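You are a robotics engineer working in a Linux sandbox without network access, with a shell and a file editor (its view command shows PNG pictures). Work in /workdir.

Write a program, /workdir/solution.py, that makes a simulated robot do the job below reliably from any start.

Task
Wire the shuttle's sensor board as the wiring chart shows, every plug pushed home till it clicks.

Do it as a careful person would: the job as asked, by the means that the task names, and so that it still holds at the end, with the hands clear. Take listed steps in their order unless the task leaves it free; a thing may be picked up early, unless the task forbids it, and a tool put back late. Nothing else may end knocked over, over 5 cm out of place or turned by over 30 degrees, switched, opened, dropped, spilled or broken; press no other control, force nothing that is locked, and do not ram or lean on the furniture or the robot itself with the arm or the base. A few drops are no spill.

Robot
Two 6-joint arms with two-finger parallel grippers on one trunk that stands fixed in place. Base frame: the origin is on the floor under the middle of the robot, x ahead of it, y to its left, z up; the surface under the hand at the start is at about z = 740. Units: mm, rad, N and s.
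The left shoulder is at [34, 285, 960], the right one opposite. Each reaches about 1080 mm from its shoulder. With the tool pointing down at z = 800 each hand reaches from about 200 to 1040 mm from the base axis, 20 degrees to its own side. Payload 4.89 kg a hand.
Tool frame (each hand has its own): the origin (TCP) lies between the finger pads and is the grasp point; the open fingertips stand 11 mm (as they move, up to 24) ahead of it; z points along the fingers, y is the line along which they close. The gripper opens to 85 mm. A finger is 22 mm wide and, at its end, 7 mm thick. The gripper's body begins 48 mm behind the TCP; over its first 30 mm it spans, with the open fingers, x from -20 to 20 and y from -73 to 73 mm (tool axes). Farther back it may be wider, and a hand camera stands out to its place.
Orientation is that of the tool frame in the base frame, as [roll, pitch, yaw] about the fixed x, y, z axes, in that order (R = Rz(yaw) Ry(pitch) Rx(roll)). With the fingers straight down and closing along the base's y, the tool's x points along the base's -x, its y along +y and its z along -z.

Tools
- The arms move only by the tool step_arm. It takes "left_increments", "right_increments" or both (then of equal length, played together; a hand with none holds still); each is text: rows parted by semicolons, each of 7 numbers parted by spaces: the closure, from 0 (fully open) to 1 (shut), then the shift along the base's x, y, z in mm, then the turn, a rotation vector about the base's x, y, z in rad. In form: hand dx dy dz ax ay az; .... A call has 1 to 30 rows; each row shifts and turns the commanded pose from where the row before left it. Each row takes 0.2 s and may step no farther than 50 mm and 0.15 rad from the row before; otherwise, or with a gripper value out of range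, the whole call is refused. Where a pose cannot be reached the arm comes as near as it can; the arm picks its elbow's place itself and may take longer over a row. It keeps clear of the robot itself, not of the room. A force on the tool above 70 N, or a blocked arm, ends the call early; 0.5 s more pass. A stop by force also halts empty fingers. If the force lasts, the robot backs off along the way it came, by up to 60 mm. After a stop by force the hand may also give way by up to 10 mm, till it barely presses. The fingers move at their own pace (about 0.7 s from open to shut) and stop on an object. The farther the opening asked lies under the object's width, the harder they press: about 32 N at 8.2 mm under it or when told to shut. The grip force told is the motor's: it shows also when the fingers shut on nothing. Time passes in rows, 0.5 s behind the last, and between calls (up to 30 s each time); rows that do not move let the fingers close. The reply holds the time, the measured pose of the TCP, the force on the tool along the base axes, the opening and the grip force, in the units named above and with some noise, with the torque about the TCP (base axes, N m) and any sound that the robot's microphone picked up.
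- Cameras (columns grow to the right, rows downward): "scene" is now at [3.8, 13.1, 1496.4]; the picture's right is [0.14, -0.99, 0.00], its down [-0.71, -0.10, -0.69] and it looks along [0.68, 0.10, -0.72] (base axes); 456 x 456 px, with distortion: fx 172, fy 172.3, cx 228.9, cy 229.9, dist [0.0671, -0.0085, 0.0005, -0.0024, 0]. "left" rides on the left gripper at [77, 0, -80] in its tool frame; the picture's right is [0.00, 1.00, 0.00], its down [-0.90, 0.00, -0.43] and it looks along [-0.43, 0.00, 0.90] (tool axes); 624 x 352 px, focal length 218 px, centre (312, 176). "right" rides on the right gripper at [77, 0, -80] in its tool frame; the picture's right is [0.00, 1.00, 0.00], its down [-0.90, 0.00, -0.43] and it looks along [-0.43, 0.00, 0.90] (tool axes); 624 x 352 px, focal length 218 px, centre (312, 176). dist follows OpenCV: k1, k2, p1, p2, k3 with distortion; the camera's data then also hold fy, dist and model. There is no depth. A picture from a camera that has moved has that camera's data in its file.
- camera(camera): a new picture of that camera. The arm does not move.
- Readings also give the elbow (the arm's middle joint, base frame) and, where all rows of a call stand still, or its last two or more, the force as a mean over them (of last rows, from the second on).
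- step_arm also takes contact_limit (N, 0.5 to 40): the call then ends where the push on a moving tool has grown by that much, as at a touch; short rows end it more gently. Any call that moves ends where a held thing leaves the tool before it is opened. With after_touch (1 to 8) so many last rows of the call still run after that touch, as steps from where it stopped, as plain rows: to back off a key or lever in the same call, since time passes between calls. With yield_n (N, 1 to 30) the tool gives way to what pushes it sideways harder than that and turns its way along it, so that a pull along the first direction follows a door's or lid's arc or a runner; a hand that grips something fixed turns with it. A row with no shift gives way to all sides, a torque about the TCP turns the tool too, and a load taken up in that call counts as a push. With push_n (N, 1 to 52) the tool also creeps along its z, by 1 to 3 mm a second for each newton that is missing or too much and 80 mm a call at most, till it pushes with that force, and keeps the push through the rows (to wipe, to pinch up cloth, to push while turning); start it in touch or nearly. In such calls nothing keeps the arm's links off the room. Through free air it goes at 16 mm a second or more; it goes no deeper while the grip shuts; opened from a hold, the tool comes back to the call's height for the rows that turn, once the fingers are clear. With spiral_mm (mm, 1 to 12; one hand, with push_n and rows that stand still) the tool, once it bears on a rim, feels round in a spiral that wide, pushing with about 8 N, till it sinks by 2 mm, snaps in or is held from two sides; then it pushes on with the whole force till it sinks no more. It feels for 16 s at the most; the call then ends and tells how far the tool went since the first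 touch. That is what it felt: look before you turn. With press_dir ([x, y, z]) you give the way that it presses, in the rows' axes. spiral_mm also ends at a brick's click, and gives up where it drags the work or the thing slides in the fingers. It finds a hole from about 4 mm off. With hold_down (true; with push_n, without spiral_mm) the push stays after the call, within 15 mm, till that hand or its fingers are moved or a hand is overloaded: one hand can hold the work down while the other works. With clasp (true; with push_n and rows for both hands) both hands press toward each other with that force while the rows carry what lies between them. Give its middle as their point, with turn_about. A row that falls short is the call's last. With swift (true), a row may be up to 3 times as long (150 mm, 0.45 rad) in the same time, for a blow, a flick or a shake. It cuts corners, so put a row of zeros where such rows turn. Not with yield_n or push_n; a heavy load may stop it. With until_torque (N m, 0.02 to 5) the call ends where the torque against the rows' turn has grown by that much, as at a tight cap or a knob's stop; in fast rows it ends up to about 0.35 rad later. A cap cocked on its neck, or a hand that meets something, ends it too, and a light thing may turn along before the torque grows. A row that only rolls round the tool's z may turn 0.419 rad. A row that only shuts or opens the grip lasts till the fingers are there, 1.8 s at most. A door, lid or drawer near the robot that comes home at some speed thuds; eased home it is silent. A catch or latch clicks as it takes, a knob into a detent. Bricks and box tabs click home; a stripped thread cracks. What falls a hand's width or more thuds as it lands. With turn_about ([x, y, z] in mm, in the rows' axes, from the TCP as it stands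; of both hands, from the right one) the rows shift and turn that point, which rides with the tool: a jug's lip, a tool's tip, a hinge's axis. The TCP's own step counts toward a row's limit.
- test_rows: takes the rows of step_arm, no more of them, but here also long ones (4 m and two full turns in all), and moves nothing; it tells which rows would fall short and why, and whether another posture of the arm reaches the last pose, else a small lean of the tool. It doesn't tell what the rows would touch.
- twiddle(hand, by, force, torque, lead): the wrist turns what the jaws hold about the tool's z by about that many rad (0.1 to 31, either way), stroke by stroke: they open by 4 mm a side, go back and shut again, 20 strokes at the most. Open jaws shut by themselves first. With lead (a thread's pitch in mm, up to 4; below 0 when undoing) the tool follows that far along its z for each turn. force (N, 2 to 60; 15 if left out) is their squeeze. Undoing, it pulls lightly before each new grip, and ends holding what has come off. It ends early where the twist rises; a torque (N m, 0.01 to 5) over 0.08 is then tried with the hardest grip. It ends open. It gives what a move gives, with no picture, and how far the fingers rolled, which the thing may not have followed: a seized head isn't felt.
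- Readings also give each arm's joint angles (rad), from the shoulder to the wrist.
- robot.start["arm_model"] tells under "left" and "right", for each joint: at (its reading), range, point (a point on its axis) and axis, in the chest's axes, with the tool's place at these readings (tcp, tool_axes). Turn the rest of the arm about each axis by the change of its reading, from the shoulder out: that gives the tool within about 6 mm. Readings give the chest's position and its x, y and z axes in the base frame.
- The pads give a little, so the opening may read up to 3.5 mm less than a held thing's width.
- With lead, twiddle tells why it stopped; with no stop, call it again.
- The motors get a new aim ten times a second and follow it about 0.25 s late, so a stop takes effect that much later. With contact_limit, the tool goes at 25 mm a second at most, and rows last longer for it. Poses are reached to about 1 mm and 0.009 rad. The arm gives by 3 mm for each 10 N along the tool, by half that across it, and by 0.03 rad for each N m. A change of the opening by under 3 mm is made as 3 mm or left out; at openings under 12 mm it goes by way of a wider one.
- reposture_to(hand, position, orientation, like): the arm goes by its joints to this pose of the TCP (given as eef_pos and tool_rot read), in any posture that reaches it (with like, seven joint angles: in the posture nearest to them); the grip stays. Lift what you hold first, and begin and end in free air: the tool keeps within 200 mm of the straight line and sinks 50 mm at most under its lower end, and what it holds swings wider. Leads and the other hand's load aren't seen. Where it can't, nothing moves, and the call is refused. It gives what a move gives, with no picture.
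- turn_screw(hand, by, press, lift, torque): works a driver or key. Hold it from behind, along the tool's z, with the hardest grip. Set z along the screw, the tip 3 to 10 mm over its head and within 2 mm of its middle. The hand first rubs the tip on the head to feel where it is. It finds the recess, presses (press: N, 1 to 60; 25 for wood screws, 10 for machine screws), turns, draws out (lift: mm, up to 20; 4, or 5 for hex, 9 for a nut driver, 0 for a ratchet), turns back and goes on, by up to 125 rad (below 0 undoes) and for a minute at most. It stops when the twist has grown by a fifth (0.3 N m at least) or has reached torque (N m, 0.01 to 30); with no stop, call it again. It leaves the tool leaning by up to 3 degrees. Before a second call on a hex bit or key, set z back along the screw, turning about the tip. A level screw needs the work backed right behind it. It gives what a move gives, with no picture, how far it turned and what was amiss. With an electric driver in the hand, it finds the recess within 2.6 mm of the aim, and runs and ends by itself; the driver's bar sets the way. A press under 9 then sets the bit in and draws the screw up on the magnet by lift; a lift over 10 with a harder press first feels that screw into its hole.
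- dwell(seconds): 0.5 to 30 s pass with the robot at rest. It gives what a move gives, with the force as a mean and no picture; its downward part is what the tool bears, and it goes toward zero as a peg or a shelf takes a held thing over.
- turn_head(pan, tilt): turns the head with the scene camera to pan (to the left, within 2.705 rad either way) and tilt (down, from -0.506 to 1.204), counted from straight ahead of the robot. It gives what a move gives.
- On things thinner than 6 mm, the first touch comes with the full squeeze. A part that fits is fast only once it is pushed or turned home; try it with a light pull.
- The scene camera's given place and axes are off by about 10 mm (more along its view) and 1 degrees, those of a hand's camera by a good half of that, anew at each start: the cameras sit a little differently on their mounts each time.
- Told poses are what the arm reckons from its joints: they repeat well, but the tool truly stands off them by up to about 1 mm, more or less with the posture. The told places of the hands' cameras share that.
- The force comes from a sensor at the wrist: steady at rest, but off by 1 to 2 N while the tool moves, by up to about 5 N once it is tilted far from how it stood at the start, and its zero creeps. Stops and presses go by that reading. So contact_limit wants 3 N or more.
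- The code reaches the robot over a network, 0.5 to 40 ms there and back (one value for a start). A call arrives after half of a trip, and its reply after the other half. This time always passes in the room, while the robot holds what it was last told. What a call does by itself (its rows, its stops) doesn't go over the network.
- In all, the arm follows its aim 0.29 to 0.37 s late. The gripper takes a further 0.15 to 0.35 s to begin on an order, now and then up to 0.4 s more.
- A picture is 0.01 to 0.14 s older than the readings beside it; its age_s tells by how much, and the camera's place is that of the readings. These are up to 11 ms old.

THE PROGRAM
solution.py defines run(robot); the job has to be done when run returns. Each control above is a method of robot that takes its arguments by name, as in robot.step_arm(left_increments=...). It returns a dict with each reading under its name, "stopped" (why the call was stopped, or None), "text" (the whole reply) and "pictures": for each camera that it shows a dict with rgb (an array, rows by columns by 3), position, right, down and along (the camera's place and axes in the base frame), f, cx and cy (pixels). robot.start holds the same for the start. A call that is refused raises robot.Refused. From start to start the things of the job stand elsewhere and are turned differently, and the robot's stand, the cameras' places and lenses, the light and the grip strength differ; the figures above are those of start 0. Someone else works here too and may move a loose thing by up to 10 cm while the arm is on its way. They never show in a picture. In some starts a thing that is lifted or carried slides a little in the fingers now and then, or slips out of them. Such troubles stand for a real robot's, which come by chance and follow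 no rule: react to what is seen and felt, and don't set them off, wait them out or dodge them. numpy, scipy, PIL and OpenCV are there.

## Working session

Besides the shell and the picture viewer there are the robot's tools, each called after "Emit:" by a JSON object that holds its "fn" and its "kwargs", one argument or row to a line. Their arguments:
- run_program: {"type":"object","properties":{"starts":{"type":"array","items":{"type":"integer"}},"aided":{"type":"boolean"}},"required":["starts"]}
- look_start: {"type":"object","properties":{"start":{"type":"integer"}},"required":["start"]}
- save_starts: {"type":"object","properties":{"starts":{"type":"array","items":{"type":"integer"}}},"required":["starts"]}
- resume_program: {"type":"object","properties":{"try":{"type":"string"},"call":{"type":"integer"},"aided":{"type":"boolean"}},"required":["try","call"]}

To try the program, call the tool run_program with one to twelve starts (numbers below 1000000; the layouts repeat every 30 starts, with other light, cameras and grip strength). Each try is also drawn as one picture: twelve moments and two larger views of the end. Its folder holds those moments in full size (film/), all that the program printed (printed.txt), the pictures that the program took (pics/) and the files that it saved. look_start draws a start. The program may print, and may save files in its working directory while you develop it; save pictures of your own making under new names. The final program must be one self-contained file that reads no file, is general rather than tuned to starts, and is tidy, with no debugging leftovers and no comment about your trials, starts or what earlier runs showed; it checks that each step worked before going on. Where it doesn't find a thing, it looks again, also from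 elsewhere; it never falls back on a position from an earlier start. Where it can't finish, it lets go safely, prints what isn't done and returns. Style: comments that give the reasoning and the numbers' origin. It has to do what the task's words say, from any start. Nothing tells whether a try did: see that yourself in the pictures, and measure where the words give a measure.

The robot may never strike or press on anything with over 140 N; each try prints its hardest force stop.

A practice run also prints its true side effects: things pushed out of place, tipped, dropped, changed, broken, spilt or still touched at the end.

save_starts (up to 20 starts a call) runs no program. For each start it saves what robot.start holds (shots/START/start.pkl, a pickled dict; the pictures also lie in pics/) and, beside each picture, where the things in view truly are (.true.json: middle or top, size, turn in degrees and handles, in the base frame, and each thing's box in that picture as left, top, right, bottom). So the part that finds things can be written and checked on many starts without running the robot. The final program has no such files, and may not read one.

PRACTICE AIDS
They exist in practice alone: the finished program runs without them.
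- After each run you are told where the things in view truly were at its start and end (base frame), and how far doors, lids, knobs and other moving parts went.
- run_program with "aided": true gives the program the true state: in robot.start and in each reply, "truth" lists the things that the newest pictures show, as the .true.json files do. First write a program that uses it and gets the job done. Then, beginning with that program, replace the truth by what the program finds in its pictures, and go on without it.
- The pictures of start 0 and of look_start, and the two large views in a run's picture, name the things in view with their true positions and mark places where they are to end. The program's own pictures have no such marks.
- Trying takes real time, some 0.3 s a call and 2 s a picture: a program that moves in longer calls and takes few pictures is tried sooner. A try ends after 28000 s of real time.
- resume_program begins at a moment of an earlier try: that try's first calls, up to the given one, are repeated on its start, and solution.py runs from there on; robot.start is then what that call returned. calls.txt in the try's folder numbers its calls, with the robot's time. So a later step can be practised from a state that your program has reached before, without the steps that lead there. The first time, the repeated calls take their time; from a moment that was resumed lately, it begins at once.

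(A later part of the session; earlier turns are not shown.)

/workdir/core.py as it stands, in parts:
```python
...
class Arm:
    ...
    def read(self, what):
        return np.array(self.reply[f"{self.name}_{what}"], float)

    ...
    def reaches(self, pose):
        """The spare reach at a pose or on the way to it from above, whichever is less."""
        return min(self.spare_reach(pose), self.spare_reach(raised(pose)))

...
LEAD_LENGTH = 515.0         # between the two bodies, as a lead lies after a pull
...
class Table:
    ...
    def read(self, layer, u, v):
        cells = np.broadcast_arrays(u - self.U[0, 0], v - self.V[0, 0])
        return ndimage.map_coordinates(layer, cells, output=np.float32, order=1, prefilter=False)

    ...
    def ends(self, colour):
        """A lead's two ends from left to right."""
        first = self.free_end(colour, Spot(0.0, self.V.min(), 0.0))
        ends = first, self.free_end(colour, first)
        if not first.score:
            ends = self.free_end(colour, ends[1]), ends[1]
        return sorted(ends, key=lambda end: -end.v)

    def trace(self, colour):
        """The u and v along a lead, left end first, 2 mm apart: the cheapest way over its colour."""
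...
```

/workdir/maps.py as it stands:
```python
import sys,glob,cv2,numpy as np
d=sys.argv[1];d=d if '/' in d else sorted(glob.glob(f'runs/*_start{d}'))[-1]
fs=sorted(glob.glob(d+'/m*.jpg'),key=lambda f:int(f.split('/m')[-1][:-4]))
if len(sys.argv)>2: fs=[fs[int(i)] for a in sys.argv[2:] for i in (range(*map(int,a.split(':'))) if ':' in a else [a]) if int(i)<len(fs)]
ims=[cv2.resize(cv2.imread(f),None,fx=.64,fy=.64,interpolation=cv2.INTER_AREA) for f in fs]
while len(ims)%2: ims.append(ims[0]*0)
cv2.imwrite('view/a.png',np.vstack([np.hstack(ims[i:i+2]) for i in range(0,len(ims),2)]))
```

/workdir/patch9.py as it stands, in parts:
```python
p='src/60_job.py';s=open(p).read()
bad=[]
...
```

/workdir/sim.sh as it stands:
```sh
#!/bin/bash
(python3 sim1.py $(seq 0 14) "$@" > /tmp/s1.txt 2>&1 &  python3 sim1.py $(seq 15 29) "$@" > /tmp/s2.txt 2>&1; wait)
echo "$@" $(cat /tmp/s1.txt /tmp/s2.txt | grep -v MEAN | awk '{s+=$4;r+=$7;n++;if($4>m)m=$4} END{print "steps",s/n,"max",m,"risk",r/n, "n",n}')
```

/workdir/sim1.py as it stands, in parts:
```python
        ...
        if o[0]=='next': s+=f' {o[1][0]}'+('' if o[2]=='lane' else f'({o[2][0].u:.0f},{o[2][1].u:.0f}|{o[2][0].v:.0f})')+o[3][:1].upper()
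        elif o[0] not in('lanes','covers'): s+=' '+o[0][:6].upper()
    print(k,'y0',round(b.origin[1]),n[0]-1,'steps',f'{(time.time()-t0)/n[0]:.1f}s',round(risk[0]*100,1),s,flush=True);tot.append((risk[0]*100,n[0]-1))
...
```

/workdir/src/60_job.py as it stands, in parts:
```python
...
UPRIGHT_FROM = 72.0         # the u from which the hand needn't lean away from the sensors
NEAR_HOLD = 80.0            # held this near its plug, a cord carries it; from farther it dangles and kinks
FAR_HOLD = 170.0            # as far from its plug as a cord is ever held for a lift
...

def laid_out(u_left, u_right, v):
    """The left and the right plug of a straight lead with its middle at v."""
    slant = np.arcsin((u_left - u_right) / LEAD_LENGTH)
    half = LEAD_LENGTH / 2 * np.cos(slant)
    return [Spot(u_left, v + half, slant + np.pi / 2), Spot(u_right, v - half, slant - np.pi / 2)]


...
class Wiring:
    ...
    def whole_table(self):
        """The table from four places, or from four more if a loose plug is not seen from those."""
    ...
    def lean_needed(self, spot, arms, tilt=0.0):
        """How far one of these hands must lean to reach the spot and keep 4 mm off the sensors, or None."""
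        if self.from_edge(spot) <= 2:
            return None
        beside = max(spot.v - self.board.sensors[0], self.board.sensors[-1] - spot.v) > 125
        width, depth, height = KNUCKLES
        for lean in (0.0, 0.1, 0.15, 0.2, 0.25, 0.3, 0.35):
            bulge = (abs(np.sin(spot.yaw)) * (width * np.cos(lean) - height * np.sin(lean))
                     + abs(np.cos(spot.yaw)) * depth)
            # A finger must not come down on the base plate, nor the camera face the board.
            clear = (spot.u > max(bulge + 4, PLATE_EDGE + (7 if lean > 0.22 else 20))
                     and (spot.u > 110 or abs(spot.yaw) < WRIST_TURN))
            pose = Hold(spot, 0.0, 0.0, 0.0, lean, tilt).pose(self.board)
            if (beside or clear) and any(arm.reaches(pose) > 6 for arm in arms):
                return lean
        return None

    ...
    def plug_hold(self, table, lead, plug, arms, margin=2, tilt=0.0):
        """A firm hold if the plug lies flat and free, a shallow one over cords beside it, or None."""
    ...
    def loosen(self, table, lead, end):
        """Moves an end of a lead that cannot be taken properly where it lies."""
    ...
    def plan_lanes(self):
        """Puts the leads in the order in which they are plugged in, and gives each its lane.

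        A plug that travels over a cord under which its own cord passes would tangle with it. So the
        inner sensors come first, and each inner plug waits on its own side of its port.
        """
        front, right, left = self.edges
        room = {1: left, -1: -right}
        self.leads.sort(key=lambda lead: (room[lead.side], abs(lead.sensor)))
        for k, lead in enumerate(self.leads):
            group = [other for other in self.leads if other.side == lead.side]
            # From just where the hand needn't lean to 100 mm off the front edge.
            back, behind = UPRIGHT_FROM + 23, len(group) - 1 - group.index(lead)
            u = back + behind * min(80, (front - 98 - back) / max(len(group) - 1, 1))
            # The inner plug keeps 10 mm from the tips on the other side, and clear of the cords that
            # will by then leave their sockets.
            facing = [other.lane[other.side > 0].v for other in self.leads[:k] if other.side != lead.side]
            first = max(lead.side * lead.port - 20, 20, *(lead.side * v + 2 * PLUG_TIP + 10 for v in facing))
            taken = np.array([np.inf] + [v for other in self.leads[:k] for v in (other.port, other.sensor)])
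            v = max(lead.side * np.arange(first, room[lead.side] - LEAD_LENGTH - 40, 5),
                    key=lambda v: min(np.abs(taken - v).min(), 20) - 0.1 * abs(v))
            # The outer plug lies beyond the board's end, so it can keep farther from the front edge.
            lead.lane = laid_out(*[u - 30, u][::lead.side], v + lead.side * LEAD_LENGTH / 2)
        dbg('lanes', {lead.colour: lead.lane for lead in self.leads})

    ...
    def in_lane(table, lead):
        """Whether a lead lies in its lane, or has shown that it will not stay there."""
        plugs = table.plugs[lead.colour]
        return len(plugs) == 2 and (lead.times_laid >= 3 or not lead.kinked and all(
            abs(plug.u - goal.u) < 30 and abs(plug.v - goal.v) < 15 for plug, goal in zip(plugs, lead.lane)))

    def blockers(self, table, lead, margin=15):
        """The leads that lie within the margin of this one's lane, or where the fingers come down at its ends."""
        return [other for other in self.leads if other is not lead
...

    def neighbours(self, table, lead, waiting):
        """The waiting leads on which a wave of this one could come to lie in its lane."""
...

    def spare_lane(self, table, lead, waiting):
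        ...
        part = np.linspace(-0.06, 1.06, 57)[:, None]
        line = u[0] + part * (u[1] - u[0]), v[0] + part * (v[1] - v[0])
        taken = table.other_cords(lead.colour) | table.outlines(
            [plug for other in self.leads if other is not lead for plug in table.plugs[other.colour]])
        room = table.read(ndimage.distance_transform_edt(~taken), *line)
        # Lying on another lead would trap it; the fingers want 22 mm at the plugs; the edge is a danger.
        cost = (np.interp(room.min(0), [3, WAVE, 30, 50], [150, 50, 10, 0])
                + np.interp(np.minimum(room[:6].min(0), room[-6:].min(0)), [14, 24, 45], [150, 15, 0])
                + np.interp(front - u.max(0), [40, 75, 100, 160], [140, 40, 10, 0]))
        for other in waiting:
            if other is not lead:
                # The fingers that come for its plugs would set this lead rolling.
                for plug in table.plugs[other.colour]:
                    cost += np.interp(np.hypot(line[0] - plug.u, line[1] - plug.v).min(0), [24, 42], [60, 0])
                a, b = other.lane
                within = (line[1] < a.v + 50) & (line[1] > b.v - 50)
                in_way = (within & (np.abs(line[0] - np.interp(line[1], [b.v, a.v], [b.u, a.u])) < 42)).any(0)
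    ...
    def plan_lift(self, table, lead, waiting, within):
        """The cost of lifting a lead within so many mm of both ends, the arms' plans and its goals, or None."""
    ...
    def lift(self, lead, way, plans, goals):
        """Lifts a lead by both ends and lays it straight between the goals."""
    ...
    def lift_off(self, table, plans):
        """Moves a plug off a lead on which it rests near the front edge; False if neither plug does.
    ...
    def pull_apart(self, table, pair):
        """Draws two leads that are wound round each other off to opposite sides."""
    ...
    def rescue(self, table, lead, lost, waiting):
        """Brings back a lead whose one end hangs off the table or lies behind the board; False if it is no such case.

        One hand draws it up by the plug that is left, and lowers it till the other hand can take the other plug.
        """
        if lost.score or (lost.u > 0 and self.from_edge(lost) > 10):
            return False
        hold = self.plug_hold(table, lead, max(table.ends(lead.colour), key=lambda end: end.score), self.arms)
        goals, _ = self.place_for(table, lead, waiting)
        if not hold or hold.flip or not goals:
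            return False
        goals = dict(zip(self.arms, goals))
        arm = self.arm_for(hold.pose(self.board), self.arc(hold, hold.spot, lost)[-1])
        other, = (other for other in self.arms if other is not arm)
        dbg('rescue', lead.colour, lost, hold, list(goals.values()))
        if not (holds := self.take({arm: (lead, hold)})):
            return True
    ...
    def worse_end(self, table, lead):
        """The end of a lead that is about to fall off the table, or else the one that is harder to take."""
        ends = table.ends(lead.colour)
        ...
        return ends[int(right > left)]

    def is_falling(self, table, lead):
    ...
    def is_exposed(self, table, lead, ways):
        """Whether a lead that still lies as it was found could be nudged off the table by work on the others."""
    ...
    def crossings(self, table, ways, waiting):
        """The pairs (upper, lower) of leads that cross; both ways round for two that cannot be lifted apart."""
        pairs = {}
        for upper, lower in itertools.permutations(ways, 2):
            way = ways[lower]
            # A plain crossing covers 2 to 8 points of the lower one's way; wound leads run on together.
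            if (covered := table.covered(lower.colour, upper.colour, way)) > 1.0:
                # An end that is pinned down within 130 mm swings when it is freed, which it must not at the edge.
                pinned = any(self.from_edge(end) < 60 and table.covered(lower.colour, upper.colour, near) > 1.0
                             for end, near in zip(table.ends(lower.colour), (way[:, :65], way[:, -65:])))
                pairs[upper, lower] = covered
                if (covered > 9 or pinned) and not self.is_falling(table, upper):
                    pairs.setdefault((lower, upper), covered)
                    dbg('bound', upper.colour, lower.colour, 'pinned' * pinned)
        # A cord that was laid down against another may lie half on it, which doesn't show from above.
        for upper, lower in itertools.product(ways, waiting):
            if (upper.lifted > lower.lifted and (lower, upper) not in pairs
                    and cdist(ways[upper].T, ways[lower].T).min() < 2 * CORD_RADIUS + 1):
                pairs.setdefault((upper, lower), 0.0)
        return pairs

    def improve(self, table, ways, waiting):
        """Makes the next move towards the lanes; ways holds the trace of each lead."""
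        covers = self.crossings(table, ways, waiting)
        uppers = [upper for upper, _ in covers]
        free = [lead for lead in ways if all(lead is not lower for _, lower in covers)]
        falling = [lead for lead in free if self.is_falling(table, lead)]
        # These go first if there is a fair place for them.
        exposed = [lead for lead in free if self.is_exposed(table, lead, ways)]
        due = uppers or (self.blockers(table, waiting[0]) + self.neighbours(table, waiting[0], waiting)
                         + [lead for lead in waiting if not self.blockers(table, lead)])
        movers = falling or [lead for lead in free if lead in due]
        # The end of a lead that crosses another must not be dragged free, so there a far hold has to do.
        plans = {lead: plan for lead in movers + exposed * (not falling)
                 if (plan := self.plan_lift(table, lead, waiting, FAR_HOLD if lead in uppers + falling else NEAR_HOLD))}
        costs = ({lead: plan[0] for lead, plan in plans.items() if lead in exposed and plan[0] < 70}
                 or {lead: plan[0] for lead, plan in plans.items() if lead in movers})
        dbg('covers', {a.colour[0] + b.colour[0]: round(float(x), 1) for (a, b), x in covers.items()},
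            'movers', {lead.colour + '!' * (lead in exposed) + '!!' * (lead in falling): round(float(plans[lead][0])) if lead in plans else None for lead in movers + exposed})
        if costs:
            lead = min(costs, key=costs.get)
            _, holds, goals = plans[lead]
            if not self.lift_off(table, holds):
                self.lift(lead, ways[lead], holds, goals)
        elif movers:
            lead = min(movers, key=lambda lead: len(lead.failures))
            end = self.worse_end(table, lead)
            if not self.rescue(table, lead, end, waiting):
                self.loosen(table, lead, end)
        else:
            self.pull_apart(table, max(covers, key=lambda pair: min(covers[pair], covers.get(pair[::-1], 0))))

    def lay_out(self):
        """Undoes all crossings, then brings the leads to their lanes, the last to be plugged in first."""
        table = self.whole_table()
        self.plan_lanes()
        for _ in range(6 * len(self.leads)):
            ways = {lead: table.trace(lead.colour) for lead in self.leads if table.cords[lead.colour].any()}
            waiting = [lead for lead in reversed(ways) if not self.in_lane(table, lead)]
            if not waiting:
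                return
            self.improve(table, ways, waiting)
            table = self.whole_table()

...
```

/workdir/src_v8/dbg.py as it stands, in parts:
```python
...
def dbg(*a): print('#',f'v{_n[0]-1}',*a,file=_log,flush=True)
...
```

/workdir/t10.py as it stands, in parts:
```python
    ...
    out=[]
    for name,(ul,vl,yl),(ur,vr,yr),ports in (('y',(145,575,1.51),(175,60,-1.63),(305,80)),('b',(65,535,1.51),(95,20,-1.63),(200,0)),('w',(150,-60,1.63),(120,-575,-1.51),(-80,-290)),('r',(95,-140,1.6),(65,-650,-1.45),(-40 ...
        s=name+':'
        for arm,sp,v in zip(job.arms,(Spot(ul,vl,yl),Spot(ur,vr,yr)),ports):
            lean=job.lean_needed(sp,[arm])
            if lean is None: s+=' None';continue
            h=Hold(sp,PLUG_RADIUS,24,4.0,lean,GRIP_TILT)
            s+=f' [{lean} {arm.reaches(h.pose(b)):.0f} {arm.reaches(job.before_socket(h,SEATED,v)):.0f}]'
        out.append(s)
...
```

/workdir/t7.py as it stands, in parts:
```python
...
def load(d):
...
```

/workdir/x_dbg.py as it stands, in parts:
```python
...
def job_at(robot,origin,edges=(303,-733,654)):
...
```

```bash
cd /workdir && python3 - <<'EOF'
p='src/60_job.py';s=open(p).read()
def rep(a,b):
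    global s
    assert s.count(a)==1,(s.count(a),a)
    s=s.replace(a,b)
a=s.index("            # From just where the hand needn't lean");b=s.index("            # The outer plug lies beyond the board's end")
s=s[:a]+'''            # From just where the hand needn't lean to 100 mm off the front edge.
            back, behind = UPRIGHT_FROM + 28, len(group) - 1 - group.index(lead)
            u = back + behind * min(75, (front - 98 - back) / max(len(group) - 1, 1))
            vs = lead.side * np.arange(max(lead.side * lead.port - 20, 20), room[lead.side] - LEAD_LENGTH - 60, 5)
            # The inner plug must stay clear of the cords that will by then leave their sockets.
            taken = np.array([np.inf] + [v for other in self.leads[:k] for v in (other.port, other.sensor)])
            v = max(vs, key=lambda v: min(np.abs(taken - v).min(), 50) - 0.1 * abs(v))
'''+s[b:]
rep("any(arm.reaches(pose) > 6 for arm in arms)","any(arm.reaches(pose) > 2 for arm in arms)")
open(p,'w').write(s)
EOF
./build.sh src/dbg.py; sed -i 's/(95,20,-1.63)/(100,21,-1.63)/; s/(95,-140,1.6)/(100,-132,1.6)/; s/lean_needed(sp,\[arm\])/lean_needed(sp,[arm],0.2)/; s/{arm.reaches(h.pose(b)):.0f} /{arm.reaches(h.pose(b)):.0f} {arm.spare_reach(h.pose(b,back=80)):.0f} /' t10.py; python3 t10.py | cut -c1-170;  ./sim.sh;  cat /tmp/s1.txt /tmp/s2.txt | cut -c1-200
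```

```text
113 [890. -62. 792.] -0.001 y: [0.0 227 236 137] [0.0 99 96 40] b: [0.0 149 156 107] [0.0 58 56 77] w: [0.0 4 -1 -28] [0.0 186 198 154] r: None [0.0 117 130 157]
t65 [890.  89. 792.] -0.002 y: [0.0 202 214 156] [0.0 3 -2 -44] b: [0.0 134 144 145] [0.15 5 9 3] w: [0.0 94 92 53] [0.0 205 213 127] r: [0.0 15 11 71] [0.0 149 159 149]
t66 [891.  40. 792.] 0.0 y: [0.0 214 225 153] [0.0 36 32 -15] b: [0.0 142 152 136] [0.1 25 27 29] w: [0.0 66 62 28] [0.0 201 210 138] r: [0.1 7 9 48] [0.0 140 151 153]
t76 [891. -60. 792.] -0.001 y: [0.0 226 236 136] [0.0 97 94 38] b: [0.0 148 156 107] [0.0 57 54 76] w: [0.0 5 -0 -27] [0.0 186 198 154] r: None [0.0 117 130 157]
t77 [890.  88. 793.] -0.003 y: [0.0 201 214 155] [0.0 3 -2 -44] b: [0.0 133 144 145] [0.15 6 9 3] w: [0.0 94 91 52] [0.0 205 213 127] r: [0.0 14 11 71] [0.0 149 159 149]
t79 [891. 140. 792.] -0.002 y: [0.0 186 199 155] [0.2 5 8 -78] b: [0.0 122 133 151] [0.35 11 23 -28] w: [0.0 120 118 75] [0.0 202 210 110] r: [0.0 42 40 92] [0.0 152 161 
t81 [889.  91. 791.] -0.001 y: [0.0 203 215 157] [0.1 23 22 -45] b: [0.0 135 145 147] [0.15 5 8 2] w: [0.0 96 93 55] [0.0 205 213 126] r: [0.0 16 13 73] [0.0 149 159 148]
t84 [889.  39. 792.] -0.0 y: [0.0 215 226 154] [0.0 37 33 -14] b: [0.0 143 153 136] [0.0 4 -0 30] w: [0.0 66 63 29] [0.0 202 211 139] r: [0.1 8 9 49] [0.0 141 152 155]
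t85 [891.  40. 792.] -0.001 y: [0.0 213 224 152] [0.0 35 31 -16] b: [0.0 141 151 135] [0.1 24 26 28] w: [0.0 66 63 28] [0.0 201 211 138] r: [0.1 8 9 48] [0.0 141 152 154]
t86 [890.  89. 792.] -0.003 y: [0.0 202 214 156] [0.0 3 -2 -45] b: [0.0 134 144 145] [0.15 5 8 2] w: [0.0 95 92 53] [0.0 205 213 127] r: [0.0 15 12 72] [0.0 149 160 149]
t87 [890. -10. 792.] -0.001 y: [0.0 222 233 147] [0.0 68 64 13] b: [0.0 147 156 123] [0.0 31 28 53] w: [0.0 37 33 2] [0.0 196 207 148] r: [0.25 8 17 24] [0.0 131 143 157]
t88 [890. -11. 792.] 0.001 y: [0.0 224 234 148] [0.0 69 65 14] b: [0.0 149 157 123] [0.0 32 29 55] w: [0.0 36 32 2] [0.0 195 205 148] r: [0.25 7 16 23] [0.0 130 142 157]
steps 9.56667 max 13 risk 14.03 n 30
0 y0 39 8 steps 1.1s 10.9  r(207,207|-158) b(219,219|582) w g(81,129|580) r g b y
1 y0 41 13 steps 1.1s 13.3  b(147,129|-155) LOOSEN SWEEP w(207,207|585) LOOSEN S y(231,231|-55) g(75,81|505) r b(141,141|565) w y(201,201|565) g b y
2 y0 90 9 steps 1.0s 10.1  b(207,207|562) g(213,213|-78) y(75,75|482) r w g y(135,141|582) b y
3 y0 89 7 steps 1.1s 10.2  b(231,231|562) g(105,105|502) w y(147,141|582) r g b
4 y0 40 9 steps 1.0s 8.0  r(195,201|582) b(201,201|-98) w g(87,123|581) r y b(219,219|562) g b
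5 y0 89 10 steps 0.8s 25.6  BOUND b(195,195|-158) BOUND PULL A w r(165,171|582) y(219,219|562) r y b(201,225|581) g b
6 y0 40 12 steps 0.8s 26.0  r(189,189|584) w(81,141|460) b(147,129|-156) LOOSEN SWEEP y(201,201|-36) g(237,237|564) r y b(195,189|-156) w b g
7 y0 41 9 steps 0.9s 13.8  r(177,195|563) b(195,183|-157) w g(81,129|581) r y b(201,225|582) g b
8 y0 40 10 steps 0.7s 16.9  b(231,231|583) LIFT O r(170,105|-211) g(219,219|-57) w(105,135|482) y S r g w b
9 y0 39 9 steps 0.8s 9.1  w b(153,153|580) g(117,117|520) y(75,75|560) r g y(207,207|580) b y
10 y0 41 11 steps 0.8s 12.9  LIFT O BOUND b(213,213|583) BOUND LOOSEN w(207,195|-157) g(105,123|583) y(75,75|483) r y w g b
11 y0 40 9 steps 0.7s 14.7  y(189,81|552) LIFT O b(201,201|-157) r(225,219|463) w y b r g
12 y0 -61 8 steps 0.7s 8.9  g(99,123|581) w b(159,165|562) r g y(213,213|582) b y
13 y0 40 8 steps 0.6s 11.8  r(135,129|-158) b(195,213|582) y(117,105|482) r w y g b
14 y0 40 9 steps 0.7s 4.9  b(93,105|483) r w LOOSEN SWEEP BOUND PULL A S y b LOOSEN SWEEP g
MEAN [13.148  9.4  ] [11.798  9.   ]
15 y0 39 9 steps 1.0s 15.3  b(231,231|581) g(153,153|-159) y(105,75|500) w(159,135|580) r g w y b
16 y0 -60 8 steps 1.1s 15.0  b(237,237|582) y(81,75|582) g(129,123|582) w r g y b
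17 y0 91 10 steps 1.1s 8.8  BOUND PULL A r(207,207|562) b(213,213|-78) g(99,117|562) w r y b(201,225|581) g b
18 y0 40 8 steps 1.0s 5.5  LIFT O BOUND b BOUND PULL A g w y(111,141|581) r y
19 y0 139 12 steps 1.0s 10.7  LIFT O r(207,207|581) LOOSEN SWEEP BOUND PULL A y(141,123|-159) y(141,117|-160) S r b(141,141|541) S g b y w
20 y0 39 10 steps 1.0s 18.1  r(195,201|581) b(201,201|-59) g(105,99|481) w y(147,147|581) r y b(201,225|580) g b
21 y0 89 10 steps 0.8s 19.2  w g(99,123|562) y(75,75|483) LIFT O r b(183,183|583) g y(123,141|563) b y
22 y0 141 12 steps 0.8s 14.1  b(183,165|550) LOOSEN SWEEP BOUND PULL A w(75,75|470) g(147,135|-90) y(123,117|550) r g w y(225,213|570) b y
23 y0 -60 9 steps 0.7s 11.6  BOUND b(225,225|562) BOUND w(219,219|-78) BOUND PULL A y(141,117|-159) r y w g b
24 y0 40 10 steps 0.7s 12.2  BOUND r(201,207|583) BOUND b(201,195|-157) BOUND PULL A w y(147,111|482) r y b(207,225|583) g b
25 y0 40 10 steps 0.7s 17.7  r(189,189|564) b(195,171|-157) w g(81,123|562) y(231,231|-76) r y b(213,225|584) g b
26 y0 90 11 steps 0.6s 30.0  BOUND r(195,195|562) y(76,81|-221) g(81,75|502) S y(129,105|581) r b(195,195|582) g w y(117,141|561) b y
27 y0 -11 10 steps 0.6s 14.7  BOUND b(201,165|560) BOUND PULL A w y(75,81|481) r LOOSEN S g y(231,231|-159) b y
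28 y0 -10 9 steps 0.6s 23.1  r(93,117|582) g(225,165|-161) y(87,75|-77) y(201,183|563) r b g w y
29 y0 90 8 steps 0.6s 7.8  w b(147,147|562) g(99,105|482) r g y(201,201|582) b y
MEAN [14.905  9.733] [14.685 10.   ]
```

```bash
cd /workdir && grep -n -A6 'v50 stretched' runs/036_start113/log.txt | cut -c1-140; grep -n -m3 '' runs/034_start51/calls.txt | cut -c1-200;  head -3 runs/034_start51/log.txt | cut -c1-100; grep -E '^#' runs/027_start56/log.txt | grep -v take | cut -c1-150 | sed -n '4,22p'; python3 maps.py runs/027_start56 1:7
```

```text
192:# v50 stretched
193-290.8 left 16 {'contact_limit': 5} aim [749.56 437.81 765.76   1.67   0.     0.  ] at [750.8, 439.7, 765.6] F [0.3, -0.1, 0.8] w 15.3  
194-290.8 right 16 {'contact_limit': 5} aim [802.97 -74.41 765.76  -1.47   0.     0.  ] at [802.7, -72.7, 764.9] F [-0.1, -0.9, 0.8] w 15.6 
195-293.8 left 10  aim [749.56 437.81 765.76   1.67   0.     0.  ] at [750.8, 439.7, 765.7] F [0.3, 0.3, 0.1] w 24.1  
196-293.8 right 10  aim [802.97 -74.41 765.76  -1.47   0.     0.  ] at [802.9, -71.8, 764.8] F [-0.3, -0.4, 0.1] w 24.5  
197-294.9 left 3  aim [749.47 438.01 805.76   1.67   0.     0.  ] at [750.5, 439.8, 804.7] F [0.1, 0.0, -0.2] w 24.1  
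198-294.9 right 3  aim [802.94 -74.33 805.76  -1.47   0.     0.  ] at [803.1, -71.7, 804.1] F [-0.1, -0.5, -0.4] w 24.5  
1:1 2.9 s step_arm
2:2 5.2 s step_arm
3:3 6.0 s step_arm
# v-1 lanes {'yellow': [(185,575,1.57), (185,60,-1.57)], 'blue': [(95,535,1.57), (95,20,-1.57)], 'gr
739.0 left 6  aim [725.5 220.  970.    0.    0.    0. ] at [726.3, 219.9, 969.9] F [-0.5, 0.7, 0.2] 
739.0 right 6  aim [ 725.5 -390.   970.     0.     0.     0. ] at [726.0, -390.2, 970.4] F [0.6, -1.
# v26 map 0 {'r': [(176,268,1.53), (206,-248,-1.67)], 'y': [(120,200,1.71), (92,-315,-1.57)], 'g': [(67,277,1.40), (126,-231,-1.77)], 'b': [(253,34,1.
# v26 lanes {'yellow': [(185,575,1.57), (185,60,-1.57)], 'blue': [(95,535,1.57), (95,20,-1.57)], 'green': [(205,-60,1.57), (205,-575,-1.57)], 'white':
# v26 covers {'yg': 10.8, 'rb': 1.7} movers {'yellow': 63, 'red': 11}
# v28 carried [(165,561,1.52), (189,47,-1.62)]  None [15.5, 15.5]
# v32 map 1 {'r': [(166,562,1.50), (189,48,-1.59)], 'y': [(120,200,1.72), (92,-315,-1.57)], 'g': [(67,277,1.40), (126,-231,-1.78)], 'b': [(253,34,1.60
# v32 covers {'yg': 11.8} movers {'yellow': 90}
# v34 carried [(213,419,1.57), (213,-33,-1.57)] 17.999999999999993 None [2.6, 15.5]
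# v38 map 2 {'r': [(163,565,1.53), (199,47,-1.68)], 'y': [(191,476,1.61), (214,-36,-1.61)], 'g': [(81,290,0.54), (137,-160,-1.45)], 'b': [(253,41,1.70
# v38 covers {'yg': 4.0, 'yr': 9.6, 'gy': 2.0, 'gw': 2.4, 'gr': 1.3} movers {}
# v38 pull apart ['yellow', 'green']
# v40 carried [(227,591,1.57), (82,-670,-1.57)]  None [15.8, 15.5]
# v44 map 3 {'r': [(168,550,1.54), (158,33,-1.37)], 'y': [(225,593,1.63), (178,78,-1.44)], 'g': [(163,-161,1.69), (77,-673,-1.43)], 'b': [(253,40,1.70
# v44 covers {'gw': 3.4} movers {'green': 3}
# v46 touched stopped in row 6 (left hand): the force  [array([ 0.024, -0.283,  2.64 ]), array([-0.277,  0.313,  0.84 ])]
# v46 GRIP FAILED [(24.0, 24.4)]
# v48 carried [(105,481,1.62), (81,-33,-1.52)]  None [15.8, 15.5]
# v52 map 4 {'r': [(171,550,1.53), (158,33,-1.38)], 'y': [(225,593,1.64), (178,77,-1.44)], 'g': [(155,470,1.84), (117,-33,-1.67)], 'b': [(253,40,1.70)
# v52 covers {} movers {'red': None}
# v52 loosen red (158,33,-1.38)
```

View /workdir/view/a.png

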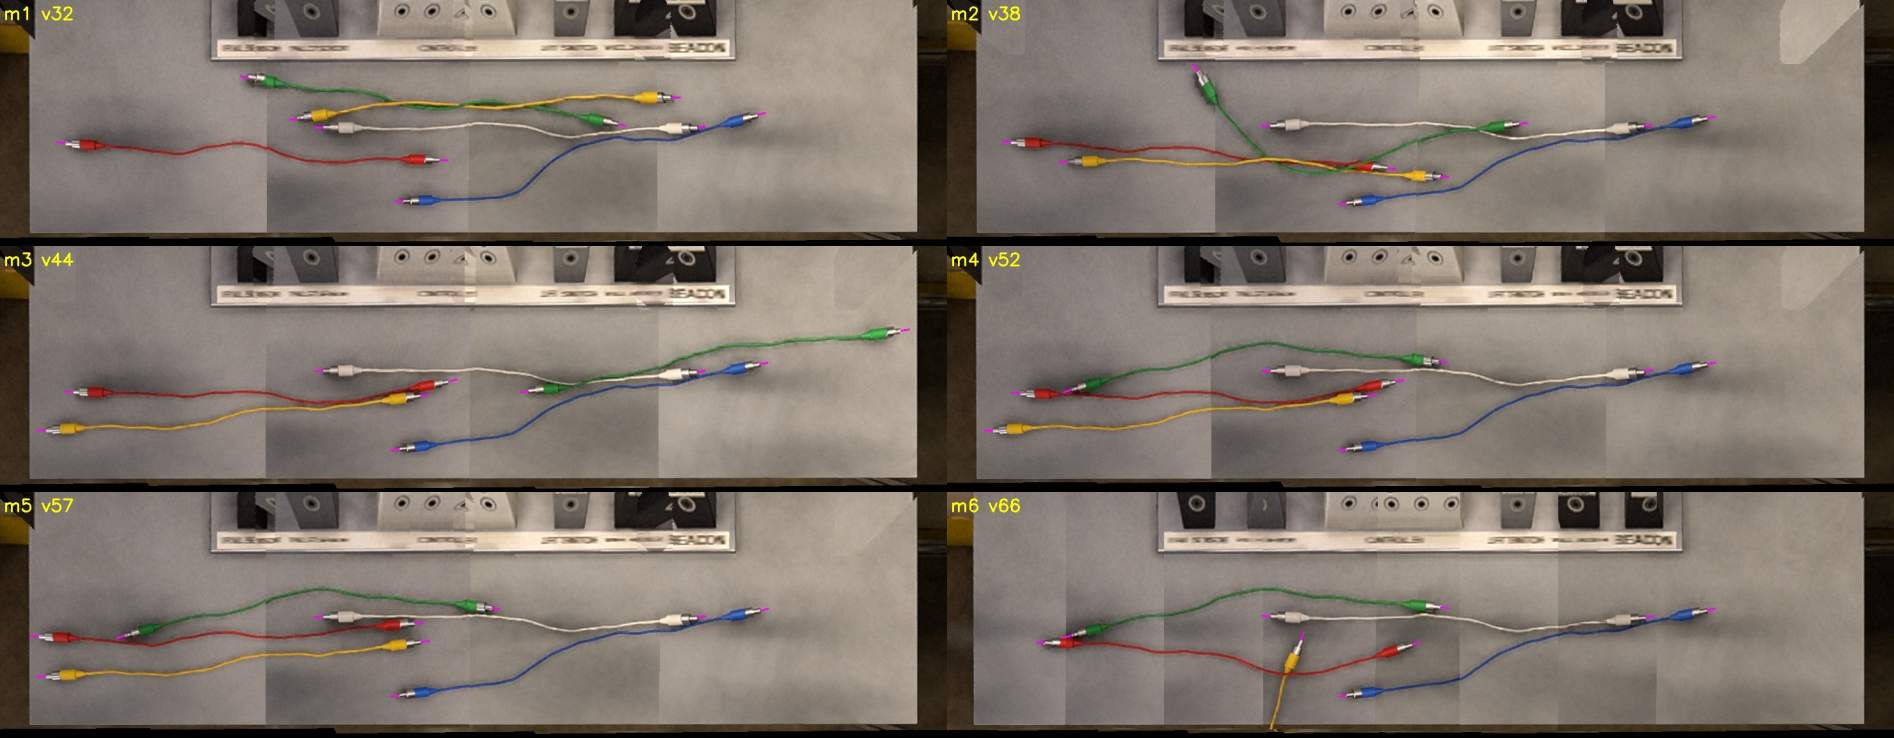

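```bash
cd /workdir && python3 - <<'EOF'
p='src/60_job.py';s=open(p).read()
def rep(a,b):
    global s
    assert s.count(a)==1,(s.count(a),a)
    s=s.replace(a,b)
a=s.index("    def improve(");b=s.index("    def lay_out(")
s=s[:a]+'''    def improve(self, table, ways, waiting):
        """Makes the next move towards the lanes; ways holds the trace of each lead."""
        covers = self.crossings(table, ways, waiting)
        uppers = [upper for upper, _ in covers]
        free = [lead for lead in ways if all(lead is not lower for _, lower in covers)]
        falling = [lead for lead in free if self.is_falling(table, lead)]
        due = uppers or (self.blockers(table, waiting[0]) + self.neighbours(table, waiting[0], waiting)
                         + [lead for lead in waiting if not self.blockers(table, lead)])
        movers = falling or [lead for lead in free if lead in due]
        exposed = [lead for lead in free if self.is_exposed(table, lead, ways)]
        # A lead that has to be dragged or pushed would set those beside it rolling, so they go first.
        beside = [lead for lead in free if lead not in movers and lead.times_parked < 3
                  and any(gap(ways[lead], ways[mover]) < 30 for mover in movers)]
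        dbg('covers', {a.colour[0] + b.colour[0]: round(float(x), 1) for (a, b), x in covers.items()},
            *(name + ':' + ''.join(lead.colour[0] for lead in group) for name, group in
              (('falling', falling), ('exposed', exposed), ('movers', movers), ('beside', beside)) if group))
        for group in [movers] if falling else [exposed, movers, beside]:
            # The end of a lead that crosses another must not be dragged free, so there a far hold has to do.
            plans = {lead: plan for lead in group if (plan := self.plan_lift(
                table, lead, waiting, FAR_HOLD if lead in uppers + falling else NEAR_HOLD))}
            lead = min(plans, key=lambda lead: plans[lead][0], default=None)
            # A lead that is not due only goes if there is a fair place for it.
            if lead and (group is movers or plans[lead][0] < 70):
                cost, holds, goals = plans[lead]
                dbg('chosen', lead.colour, round(cost))
                if not self.lift_off(table, holds):
                    self.lift(lead, ways[lead], holds, goals)
                return
        if not movers:
            return self.pull_apart(table, max(covers, key=lambda pair: min(covers[pair], covers.get(pair[::-1], 0))))
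        lead = min(movers, key=lambda lead: len(lead.failures))
        end = self.worse_end(table, lead)
        if not self.rescue(table, lead, end, waiting):
            self.loosen(table, lead, end)

'''+s[b:]
rep("cdist(ways[upper].T, ways[lower].T).min() <","gap(ways[upper], ways[lower]) <")
rep('''def laid_out(''','''def gap(way, other):
    return cdist(way.T, other.T).min()


def laid_out(''')
open(p,'w').write(s)
EOF
sed -i "s/not in('lanes','covers')/not in('lanes','covers','chosen')/" sim1.py
./build.sh src/dbg.py; ./sim.sh; grep -n '294.9 s' runs/036_start113/calls.txt; grep -n -B12 'v66 map 6' runs/027_start56/log.txt | cut -c1-100 | head -4; grep -n -A8 -E '^# v5[89] carried' runs/027_start56/log.txt | cut -c1-100; awk '$2>725 && $2<740' runs/027_start51/calls.txt
cat > x_rescue.py <<'EOF'

def run(robot):
    t=robot.start['time']
    job=job_at(robot,(890.5,-61. if t<300 else 90.,792.))
    table=job.whole_table()
    for _ in range(3):
        ways={lead:table.trace(lead.colour) for lead in job.leads if table.cords[lead.colour].any()}
        waiting=[lead for lead in reversed(ways) if not job.in_lane(table,lead)]
        if not waiting: break
        job.improve(table,ways,waiting)
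        table=job.whole_table()
EOF
./build.sh x_dbg.py x_rescue.py
```

```text
steps 9.63333 max 13 risk 14.1933 n 30
181:181 294.9 s step_arm
266-407.4 left 10  aim [726.53 530.05 970.    -0.     0.     0.  ] at [726.1, 530.0, 968.8] F [0.1, 
267-407.4 right 10  aim [725.45 -79.95 970.    -0.     0.     0.  ] at [727.3, -84.3, 969.1] F [-0.8
268-408.3 left 1  aim [726.53 530.05 970.    -0.     0.     0.  ] at [726.0, 530.0, 969.0] F [-0.1, 
269-409.2 right 1  aim [725.45 -79.95 970.    -0.     0.     0.  ] at [727.4, -84.4, 969.2] F [-0.8,
258:# v58 carried [(181,-3,-1.50)]  None [15.8]
259-394.5 left 5 {'contact_limit': 5} aim [709.75  87.08 770.06  -1.51   0.     0.  ] at [709.9, 87.
260-397.8 left 10  aim [709.75  87.08 770.06  -1.51   0.     0.  ] at [709.9, 87.2, 769.3] F [0.1, 0
261-399.0 left 3  aim [709.97  87.02 810.06  -1.51   0.     0.  ] at [709.9, 87.2, 809.7] F [-0.3, 0
262-402.9 left 16  aim [725.98 220.05 970.    -0.     0.     0.  ] at [725.4, 220.4, 969.6] F [0.0, 
263-402.9 right 16  aim [ 724.9  -389.95  970.     -0.      0.      0.  ] at [726.9, -393.6, 969.4] 
264-403.8 left 1  aim [725.98 220.05 970.    -0.     0.     0.  ] at [725.4, 220.3, 969.6] F [0.0, -
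265-404.6 right 1  aim [ 724.9  -389.95  970.     -0.      0.      0.  ] at [726.8, -393.8, 969.5] F
266-407.4 left 10  aim [726.53 530.05 970.    -0.     0.     0.  ] at [726.1, 530.0, 968.8] F [0.1, 
373 725.9 s step_arm
374 725.9 s camera
375 726.8 s step_arm
376 726.9 s camera
377 730.4 s step_arm
378 731.3 s step_arm
379 731.3 s camera
380 732.2 s step_arm
381 732.2 s camera
382 735.0 s step_arm
383 735.8 s step_arm
384 735.9 s camera
385 736.8 s step_arm
386 736.8 s camera
```

```bash
cd /workdir && grep ' 399.0 s' runs/027_start56/calls.txt; grep -c . runs/034_start51/calls.txt; awk '$2>715 && $2<736' runs/034_start51/calls.txt | tail -5
```

```text
227 399.0 s step_arm
452
380 732.2 s step_arm
381 732.2 s camera
382 735.0 s step_arm
383 735.8 s step_arm
384 735.9 s camera
```

Emit:
{"fn": "resume_program", "kwargs": {
  "try": "036_start113",
  "call": 181,
  "aided": true
}}

```text
start 113: the program ran to its end; ended at 570 s after 152 calls; force stops 0; side effects: sb blue lead a on the floor; sb blue lead b on the floor; picture: runs/037_start113/film.png
truly, at the start (base frame, mm): blue lead middle [643.0, -121.0, 743.0]; blue plug middle [630.0, 142.0, 748.0], turned -180.0 degrees; blue plug middle [657.0, -384.0, 748.0], turned 5.0 degrees; yellow lead middle [812.0, -148.0, 743.0]; yellow plug middle [786.0, 110.0, 748.0], turned 22.0 degrees; yellow plug middle [805.0, -412.0, 748.0], turned -180.0 degrees; green lead middle [815.0, -31.0, 745.0]; green plug middle [819.0, 227.0, 748.0], turned -3.0 degrees; green plug middle [766.0, -279.0, 748.0], turned 149.0 degrees; white lead middle [705.0, -145.0, 743.0]; white plug middle [719.0, 119.0, 748.0], turned 174.0 degrees; white plug middle [695.0, -407.0, 748.0], turned 0.0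 degrees; red lead middle [725.0, -61.0, 743.0]; red plug middle [732.0, 202.0, 748.0], turned 176.0 degrees; red plug middle [716.0, -324.0, 748.0], turned 1.0 degrees
truly, at the end (base frame, mm): blue lead middle [501.0, 488.0, 4.0]; blue plug middle [407.0, 242.0, 8.0], turned -26.0 degrees; blue plug middle [601.0, 730.0, 8.0], turned 142.0 degrees; yellow lead middle [773.0, 186.0, 743.0]; yellow plug middle [746.0, 445.0, 748.0], turned 8.0 degrees; yellow plug middle [802.0, -74.0, 748.0], turned -176.0 degrees; green lead middle [819.0, 272.0, 743.0]; green plug middle [811.0, 535.0, 748.0], turned 178.0 degrees; green plug middle [839.0, 9.0, 748.0], turned 1.0 degrees; white lead middle [692.0, 253.0, 745.0]; white plug middle [688.0, 513.0, 748.0], turned -18.0 degrees; white plug middle [686.0, -9.0, 748.0], turned -178.0 degrees; red lead middle [804.0, -449.0, 743.0]; red plug middle [787.0, -187.0, 748.0], turned 5.0 degrees; red plug middle [823.0, -710.0, 748.0], turned -179.0 degrees
```

```bash
cd /workdir && grep -E '^#' runs/037_start113/log.txt | cut -c1-200; python3 maps.py runs/037_start113 0:6
```

```text
# v-1 lanes {'yellow': [(145,575,1.51), (175,60,-1.63)], 'blue': [(70,535,1.51), (100,20,-1.63)], 'green': [(205,-50,1.63), (175,-565,-1.51)], 'white': [(152,-60,1.63), (122,-575,-1.51)], 'red': [(100
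# v7 map 0 {'r': [(161,252,1.51), (176,-258,-1.64)], 'y': [(144,496,1.64), (89,-9,-1.44)], 'g': [(81,585,1.54), (53,70,-1.54)], 'b': [(270,531,1.83)], 'w': [(264,129,0.39)]}
# v7 covers {'wb': 1.9} falling:w exposed:w movers:w
# v7 rescue white (307,108,-2.69) plug(264,129,0.39)/d2.7r0.00 [(195,562,1.55), (207,47,-1.59)]
# v8 take white plug(264,129,0.39)/d2.7r0.00 -> plug(261,129,0.40)/d2.7r0.00
# v8 HEARD 352.1 thud, thud
# v9 rescue None
# v9 map 1 {'r': [(161,263,1.52), (176,-261,-1.63)], 'y': [(89,-10,-1.44)], 'g': [(51,76,-1.54)], 'b': [], 'w': [(231,96,-1.41)]}
# v10 take white plug(231,96,-1.41)/d7.0r0.00 -> plug(232,96,-1.42)/d7.0r0.00
# v10 carried [(195,562,1.55), (207,47,-1.59)]  None [15.6, 15.6]
# v10 stretched
# v18 map 2 {'r': [(161,251,1.51), (177,-257,-1.65)], 'y': [(144,496,1.65), (89,-9,-1.44)], 'g': [(82,585,1.55), (53,71,-1.54)], 'b': [], 'w': [(213,553,1.16)]}
# v18 covers {} falling:w movers:w
# v18 chosen white 66
# v19 take white plug(213,553,1.16)/d7.0r0.00 -> plug(208,555,1.17)/d7.0r0.00
# v20 take white cord(300,73,-1.94)/d1.6r0.00 -> cord(300,86,-1.92)/d1.6r0.00
# v21 take white plug(208,555,1.17)/d7.0r0.00 -> plug(208,555,1.16)/d7.0r0.00
# v22 take white cord(300,86,-1.92)/d1.6r0.00 -> cord(300,86,-1.98)/d1.6r0.00
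# v22 GRIP FAILED [(0.0, 15.3)]
# v23 take white cord(300,86,-1.98)/d1.6r0.00 -> cord(290,105,-2.07)/d1.6r0.00
# v24 take white cord(290,105,-2.07)/d1.6r0.00 -> cord(290,106,-2.09)/d1.6r0.00
# v24 carried [(207,562,1.57), (207,94,-1.57)] -2.0 None [15.3, 2.7]
# v32 map 3 {'r': [(161,251,1.51), (176,-258,-1.65)], 'y': [(145,496,1.65), (90,-8,-1.44)], 'g': [(81,585,1.55), (53,71,-1.52)], 'b': [], 'w': [(204,564,1.27), (206,57,-1.60)]}
# v32 covers {} movers:r beside:w
# v32 chosen red -10
# v33 take red plug(161,251,1.51)/d2.7r0.00 -> plug(156,257,1.53)/d2.7r0.00
# v34 take red plug(176,-258,-1.65)/d7.0r0.00 -> plug(179,-259,-1.64)/d7.0r0.00
# v34 carried [(100,-130,1.63), (70,-645,-1.51)]  None [15.3, 15.6]
# v42 map 4 {'r': [(104,-132,1.60), (68,-647,-1.48)], 'y': [(144,496,1.65), (89,-8,-1.44)], 'g': [(81,585,1.55), (53,71,-1.53)], 'b': [], 'w': [(204,565,1.27), (206,57,-1.59)]}
```

View /workdir/view/a.png

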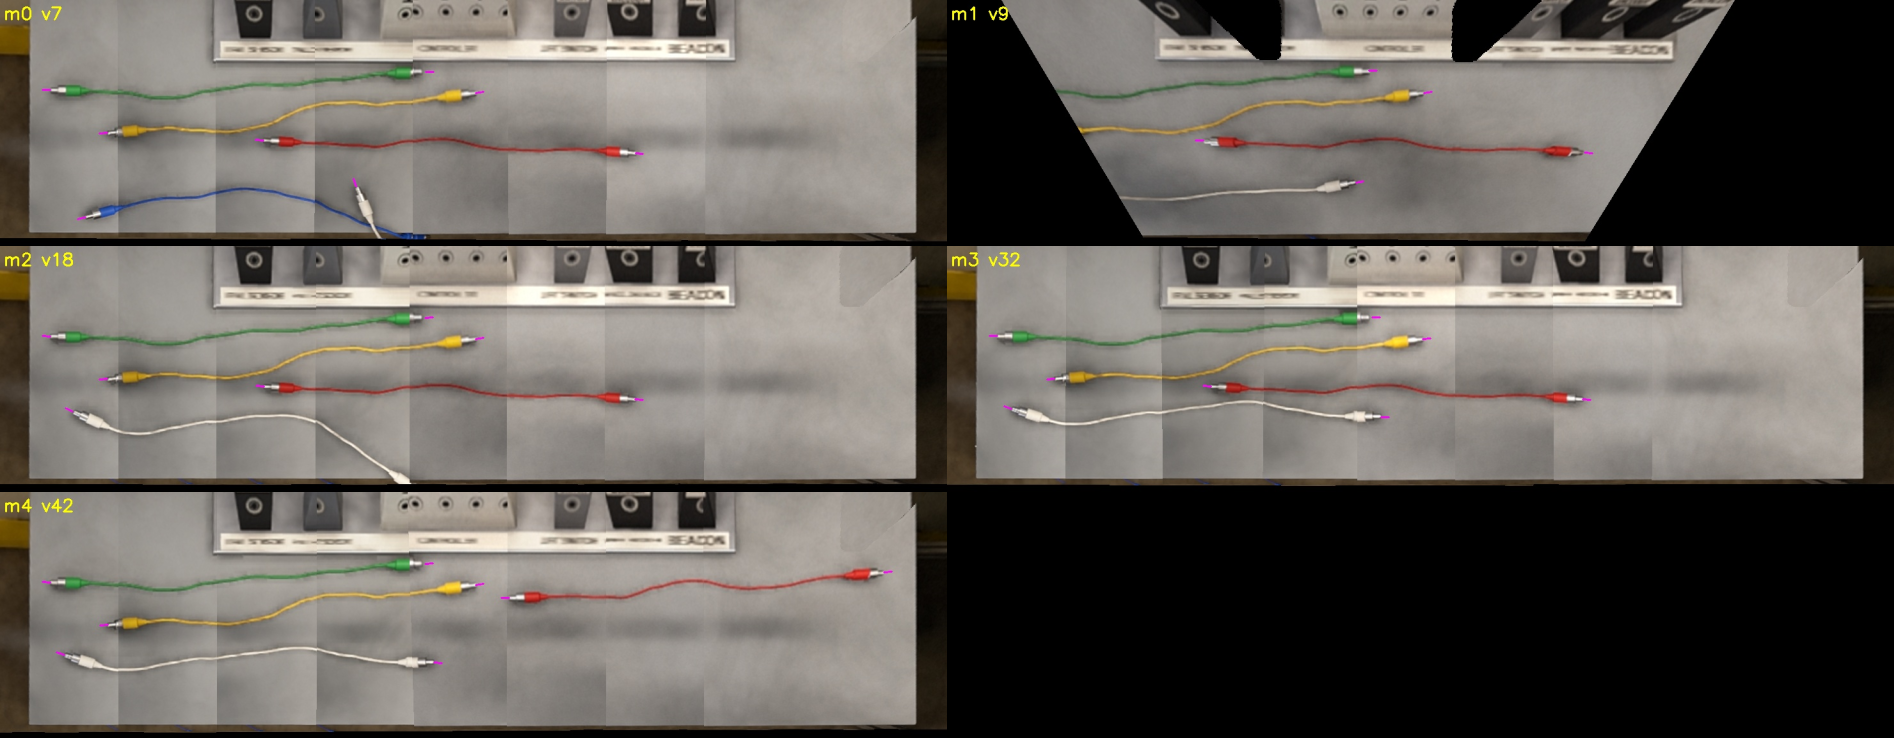

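```bash
cd /workdir && python3 - <<'EOF'
p='src/60_job.py';s=open(p).read()
def rep(a,b):
    global s
    assert s.count(a)==1,(s.count(a),a)
    s=s.replace(a,b)
rep("np.interp(front - u.max(0), [40, 75, 100, 160]","np.interp(front - u.max(0) - 40 * lead.kinked, [40, 75, 100, 160]")
rep('''        hold = self.plug_hold(table, lead, max(table.ends(lead.colour), key=lambda end: end.score), self.arms)
''','''        lead.kinked = True
        hold = self.plug_hold(table, lead, max(table.ends(lead.colour), key=lambda end: end.score), self.arms)
''')
open(p,'w').write(s)
EOF
./build.sh x_dbg.py x_rescue.py; python3 -c "
import pickle;print(pickle.load(open('runs/027_start56/board.pkl','rb'))[0],pickle.load(open('runs/027_start51/board.pkl','rb'))[0])"
```

```text
[890.75099898  89.76081836 792.32319442] [890.67305021  89.05843782 792.58850144]
```

Emit:
{"fn": "resume_program", "kwargs": {
  "try": "027_start56",
  "call": 227,
  "aided": true
}}

```text
start 56: the program ran to its end; ended at 621 s after 125 calls; force stops 0; side effects: sb yellow lead a on the floor; sb yellow lead b on the floor; picture: runs/038_start56/film.png
truly, at the start (base frame, mm): blue lead middle [700.0, -115.0, 743.0]; blue plug middle [637.0, 132.0, 748.0], turned 179.0 degrees; blue plug middle [762.0, -366.0, 748.0], turned 17.0 degrees; yellow lead middle [789.0, 33.0, 747.0]; yellow plug middle [770.0, 295.0, 748.0], turned 7.0 degrees; yellow plug middle [797.0, -230.0, 748.0], turned -179.0 degrees; green lead middle [794.0, 114.0, 746.0]; green plug middle [825.0, 375.0, 748.0], turned 172.0 degrees; green plug middle [762.0, -146.0, 748.0], turned -15.0 degrees; white lead middle [750.0, -9.0, 743.0]; white plug middle [751.0, 254.0, 748.0], turned 177.0 degrees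; white plug middle [750.0, -272.0, 748.0], turned 2.0 degrees; red lead middle [709.0, 99.0, 744.0]; red plug middle [714.0, 361.0, 748.0], turned 1.0 degrees; red plug middle [684.0, -162.0, 748.0], turned 176.0 degrees
truly, at the end (base frame, mm): blue lead middle [701.0, -117.0, 743.0]; blue plug middle [637.0, 138.0, 748.0], turned 98.0 degrees; blue plug middle [763.0, -372.0, 748.0], turned 75.0 degrees; yellow lead middle [570.0, -452.0, 5.0]; green lead middle [779.0, 309.0, 743.0]; green plug middle [734.0, 566.0, 748.0], turned 167.0 degrees; green plug middle [772.0, 48.0, 748.0], turned 64.0 degrees; white lead middle [753.0, -9.0, 743.0]; white plug middle [755.0, 254.0, 748.0], turned 139.0 degrees; white plug middle [756.0, -272.0, 748.0], turned 4.0 degrees; red lead middle [804.0, -299.0, 743.0]; red plug middle [794.0, -35.0, 748.0], turned -177.0 degrees; red plug middle [818.0, -562.0, 748.0], turned 8.0 degrees
```

Emit:
{"fn": "resume_program", "kwargs": {
  "try": "034_start51",
  "call": 386,
  "aided": true
}}

```text
start 51: the program ran to its end; ended at 972 s after 137 calls; force stops 0; side effects: none; picture: runs/039_start51/film.png
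truly, at the start (base frame, mm): blue lead middle [655.0, -37.0, 743.0]; blue plug middle [621.0, 223.0, 748.0], turned -175.0 degrees; blue plug middle [689.0, -298.0, 748.0], turned 10.0 degrees; yellow lead middle [820.0, -25.0, 743.0]; yellow plug middle [844.0, 237.0, 748.0], turned 173.0 degrees; yellow plug middle [799.0, -287.0, 748.0], turned -2.0 degrees; green lead middle [781.0, 153.0, 743.0]; green plug middle [763.0, 415.0, 748.0], turned -178.0 degrees; green plug middle [800.0, -109.0, 748.0], turned 7.0 degrees; white lead middle [700.0, 46.0, 744.0]; white plug middle [645.0, 300.0, 748.0], turned -179.0 degrees; white plug middle [745.0, -212.0, 748.0], turned 10.0 degrees; red lead middle [694.0, 92.0, 743.0]; red plug middle [695.0, 353.0, 748.0], turned 180.0 degrees; red plug middle [677.0, -168.0, 748.0], turned 1.0 degrees
truly, at the end (base frame, mm): blue lead middle [796.0, 369.0, 743.0]; blue plug middle [799.0, 632.0, 748.0], turned -179.0 degrees; blue plug middle [799.0, 105.0, 748.0], turned 2.0 degrees; yellow lead middle [705.0, 413.0, 745.0]; yellow plug middle [711.0, 154.0, 748.0], turned 8.0 degrees; yellow plug middle [672.0, 667.0, 748.0], turned 169.0 degrees; green lead middle [683.0, -225.0, 743.0]; green plug middle [687.0, 36.0, 748.0], turned 177.0 degrees; green plug middle [686.0, -487.0, 748.0], turned 4.0 degrees; white lead middle [745.0, -231.0, 743.0]; white plug middle [750.0, 33.0, 748.0], turned -3.0 degrees; white plug middle [746.0, -495.0, 748.0], turned 128.0 degrees; red lead middle [804.0, -294.0, 743.0]; red plug middle [822.0, -31.0, 748.0], turned 103.0 degrees; red plug middle [817.0, -555.0, 748.0], turned 82.0 degrees
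```

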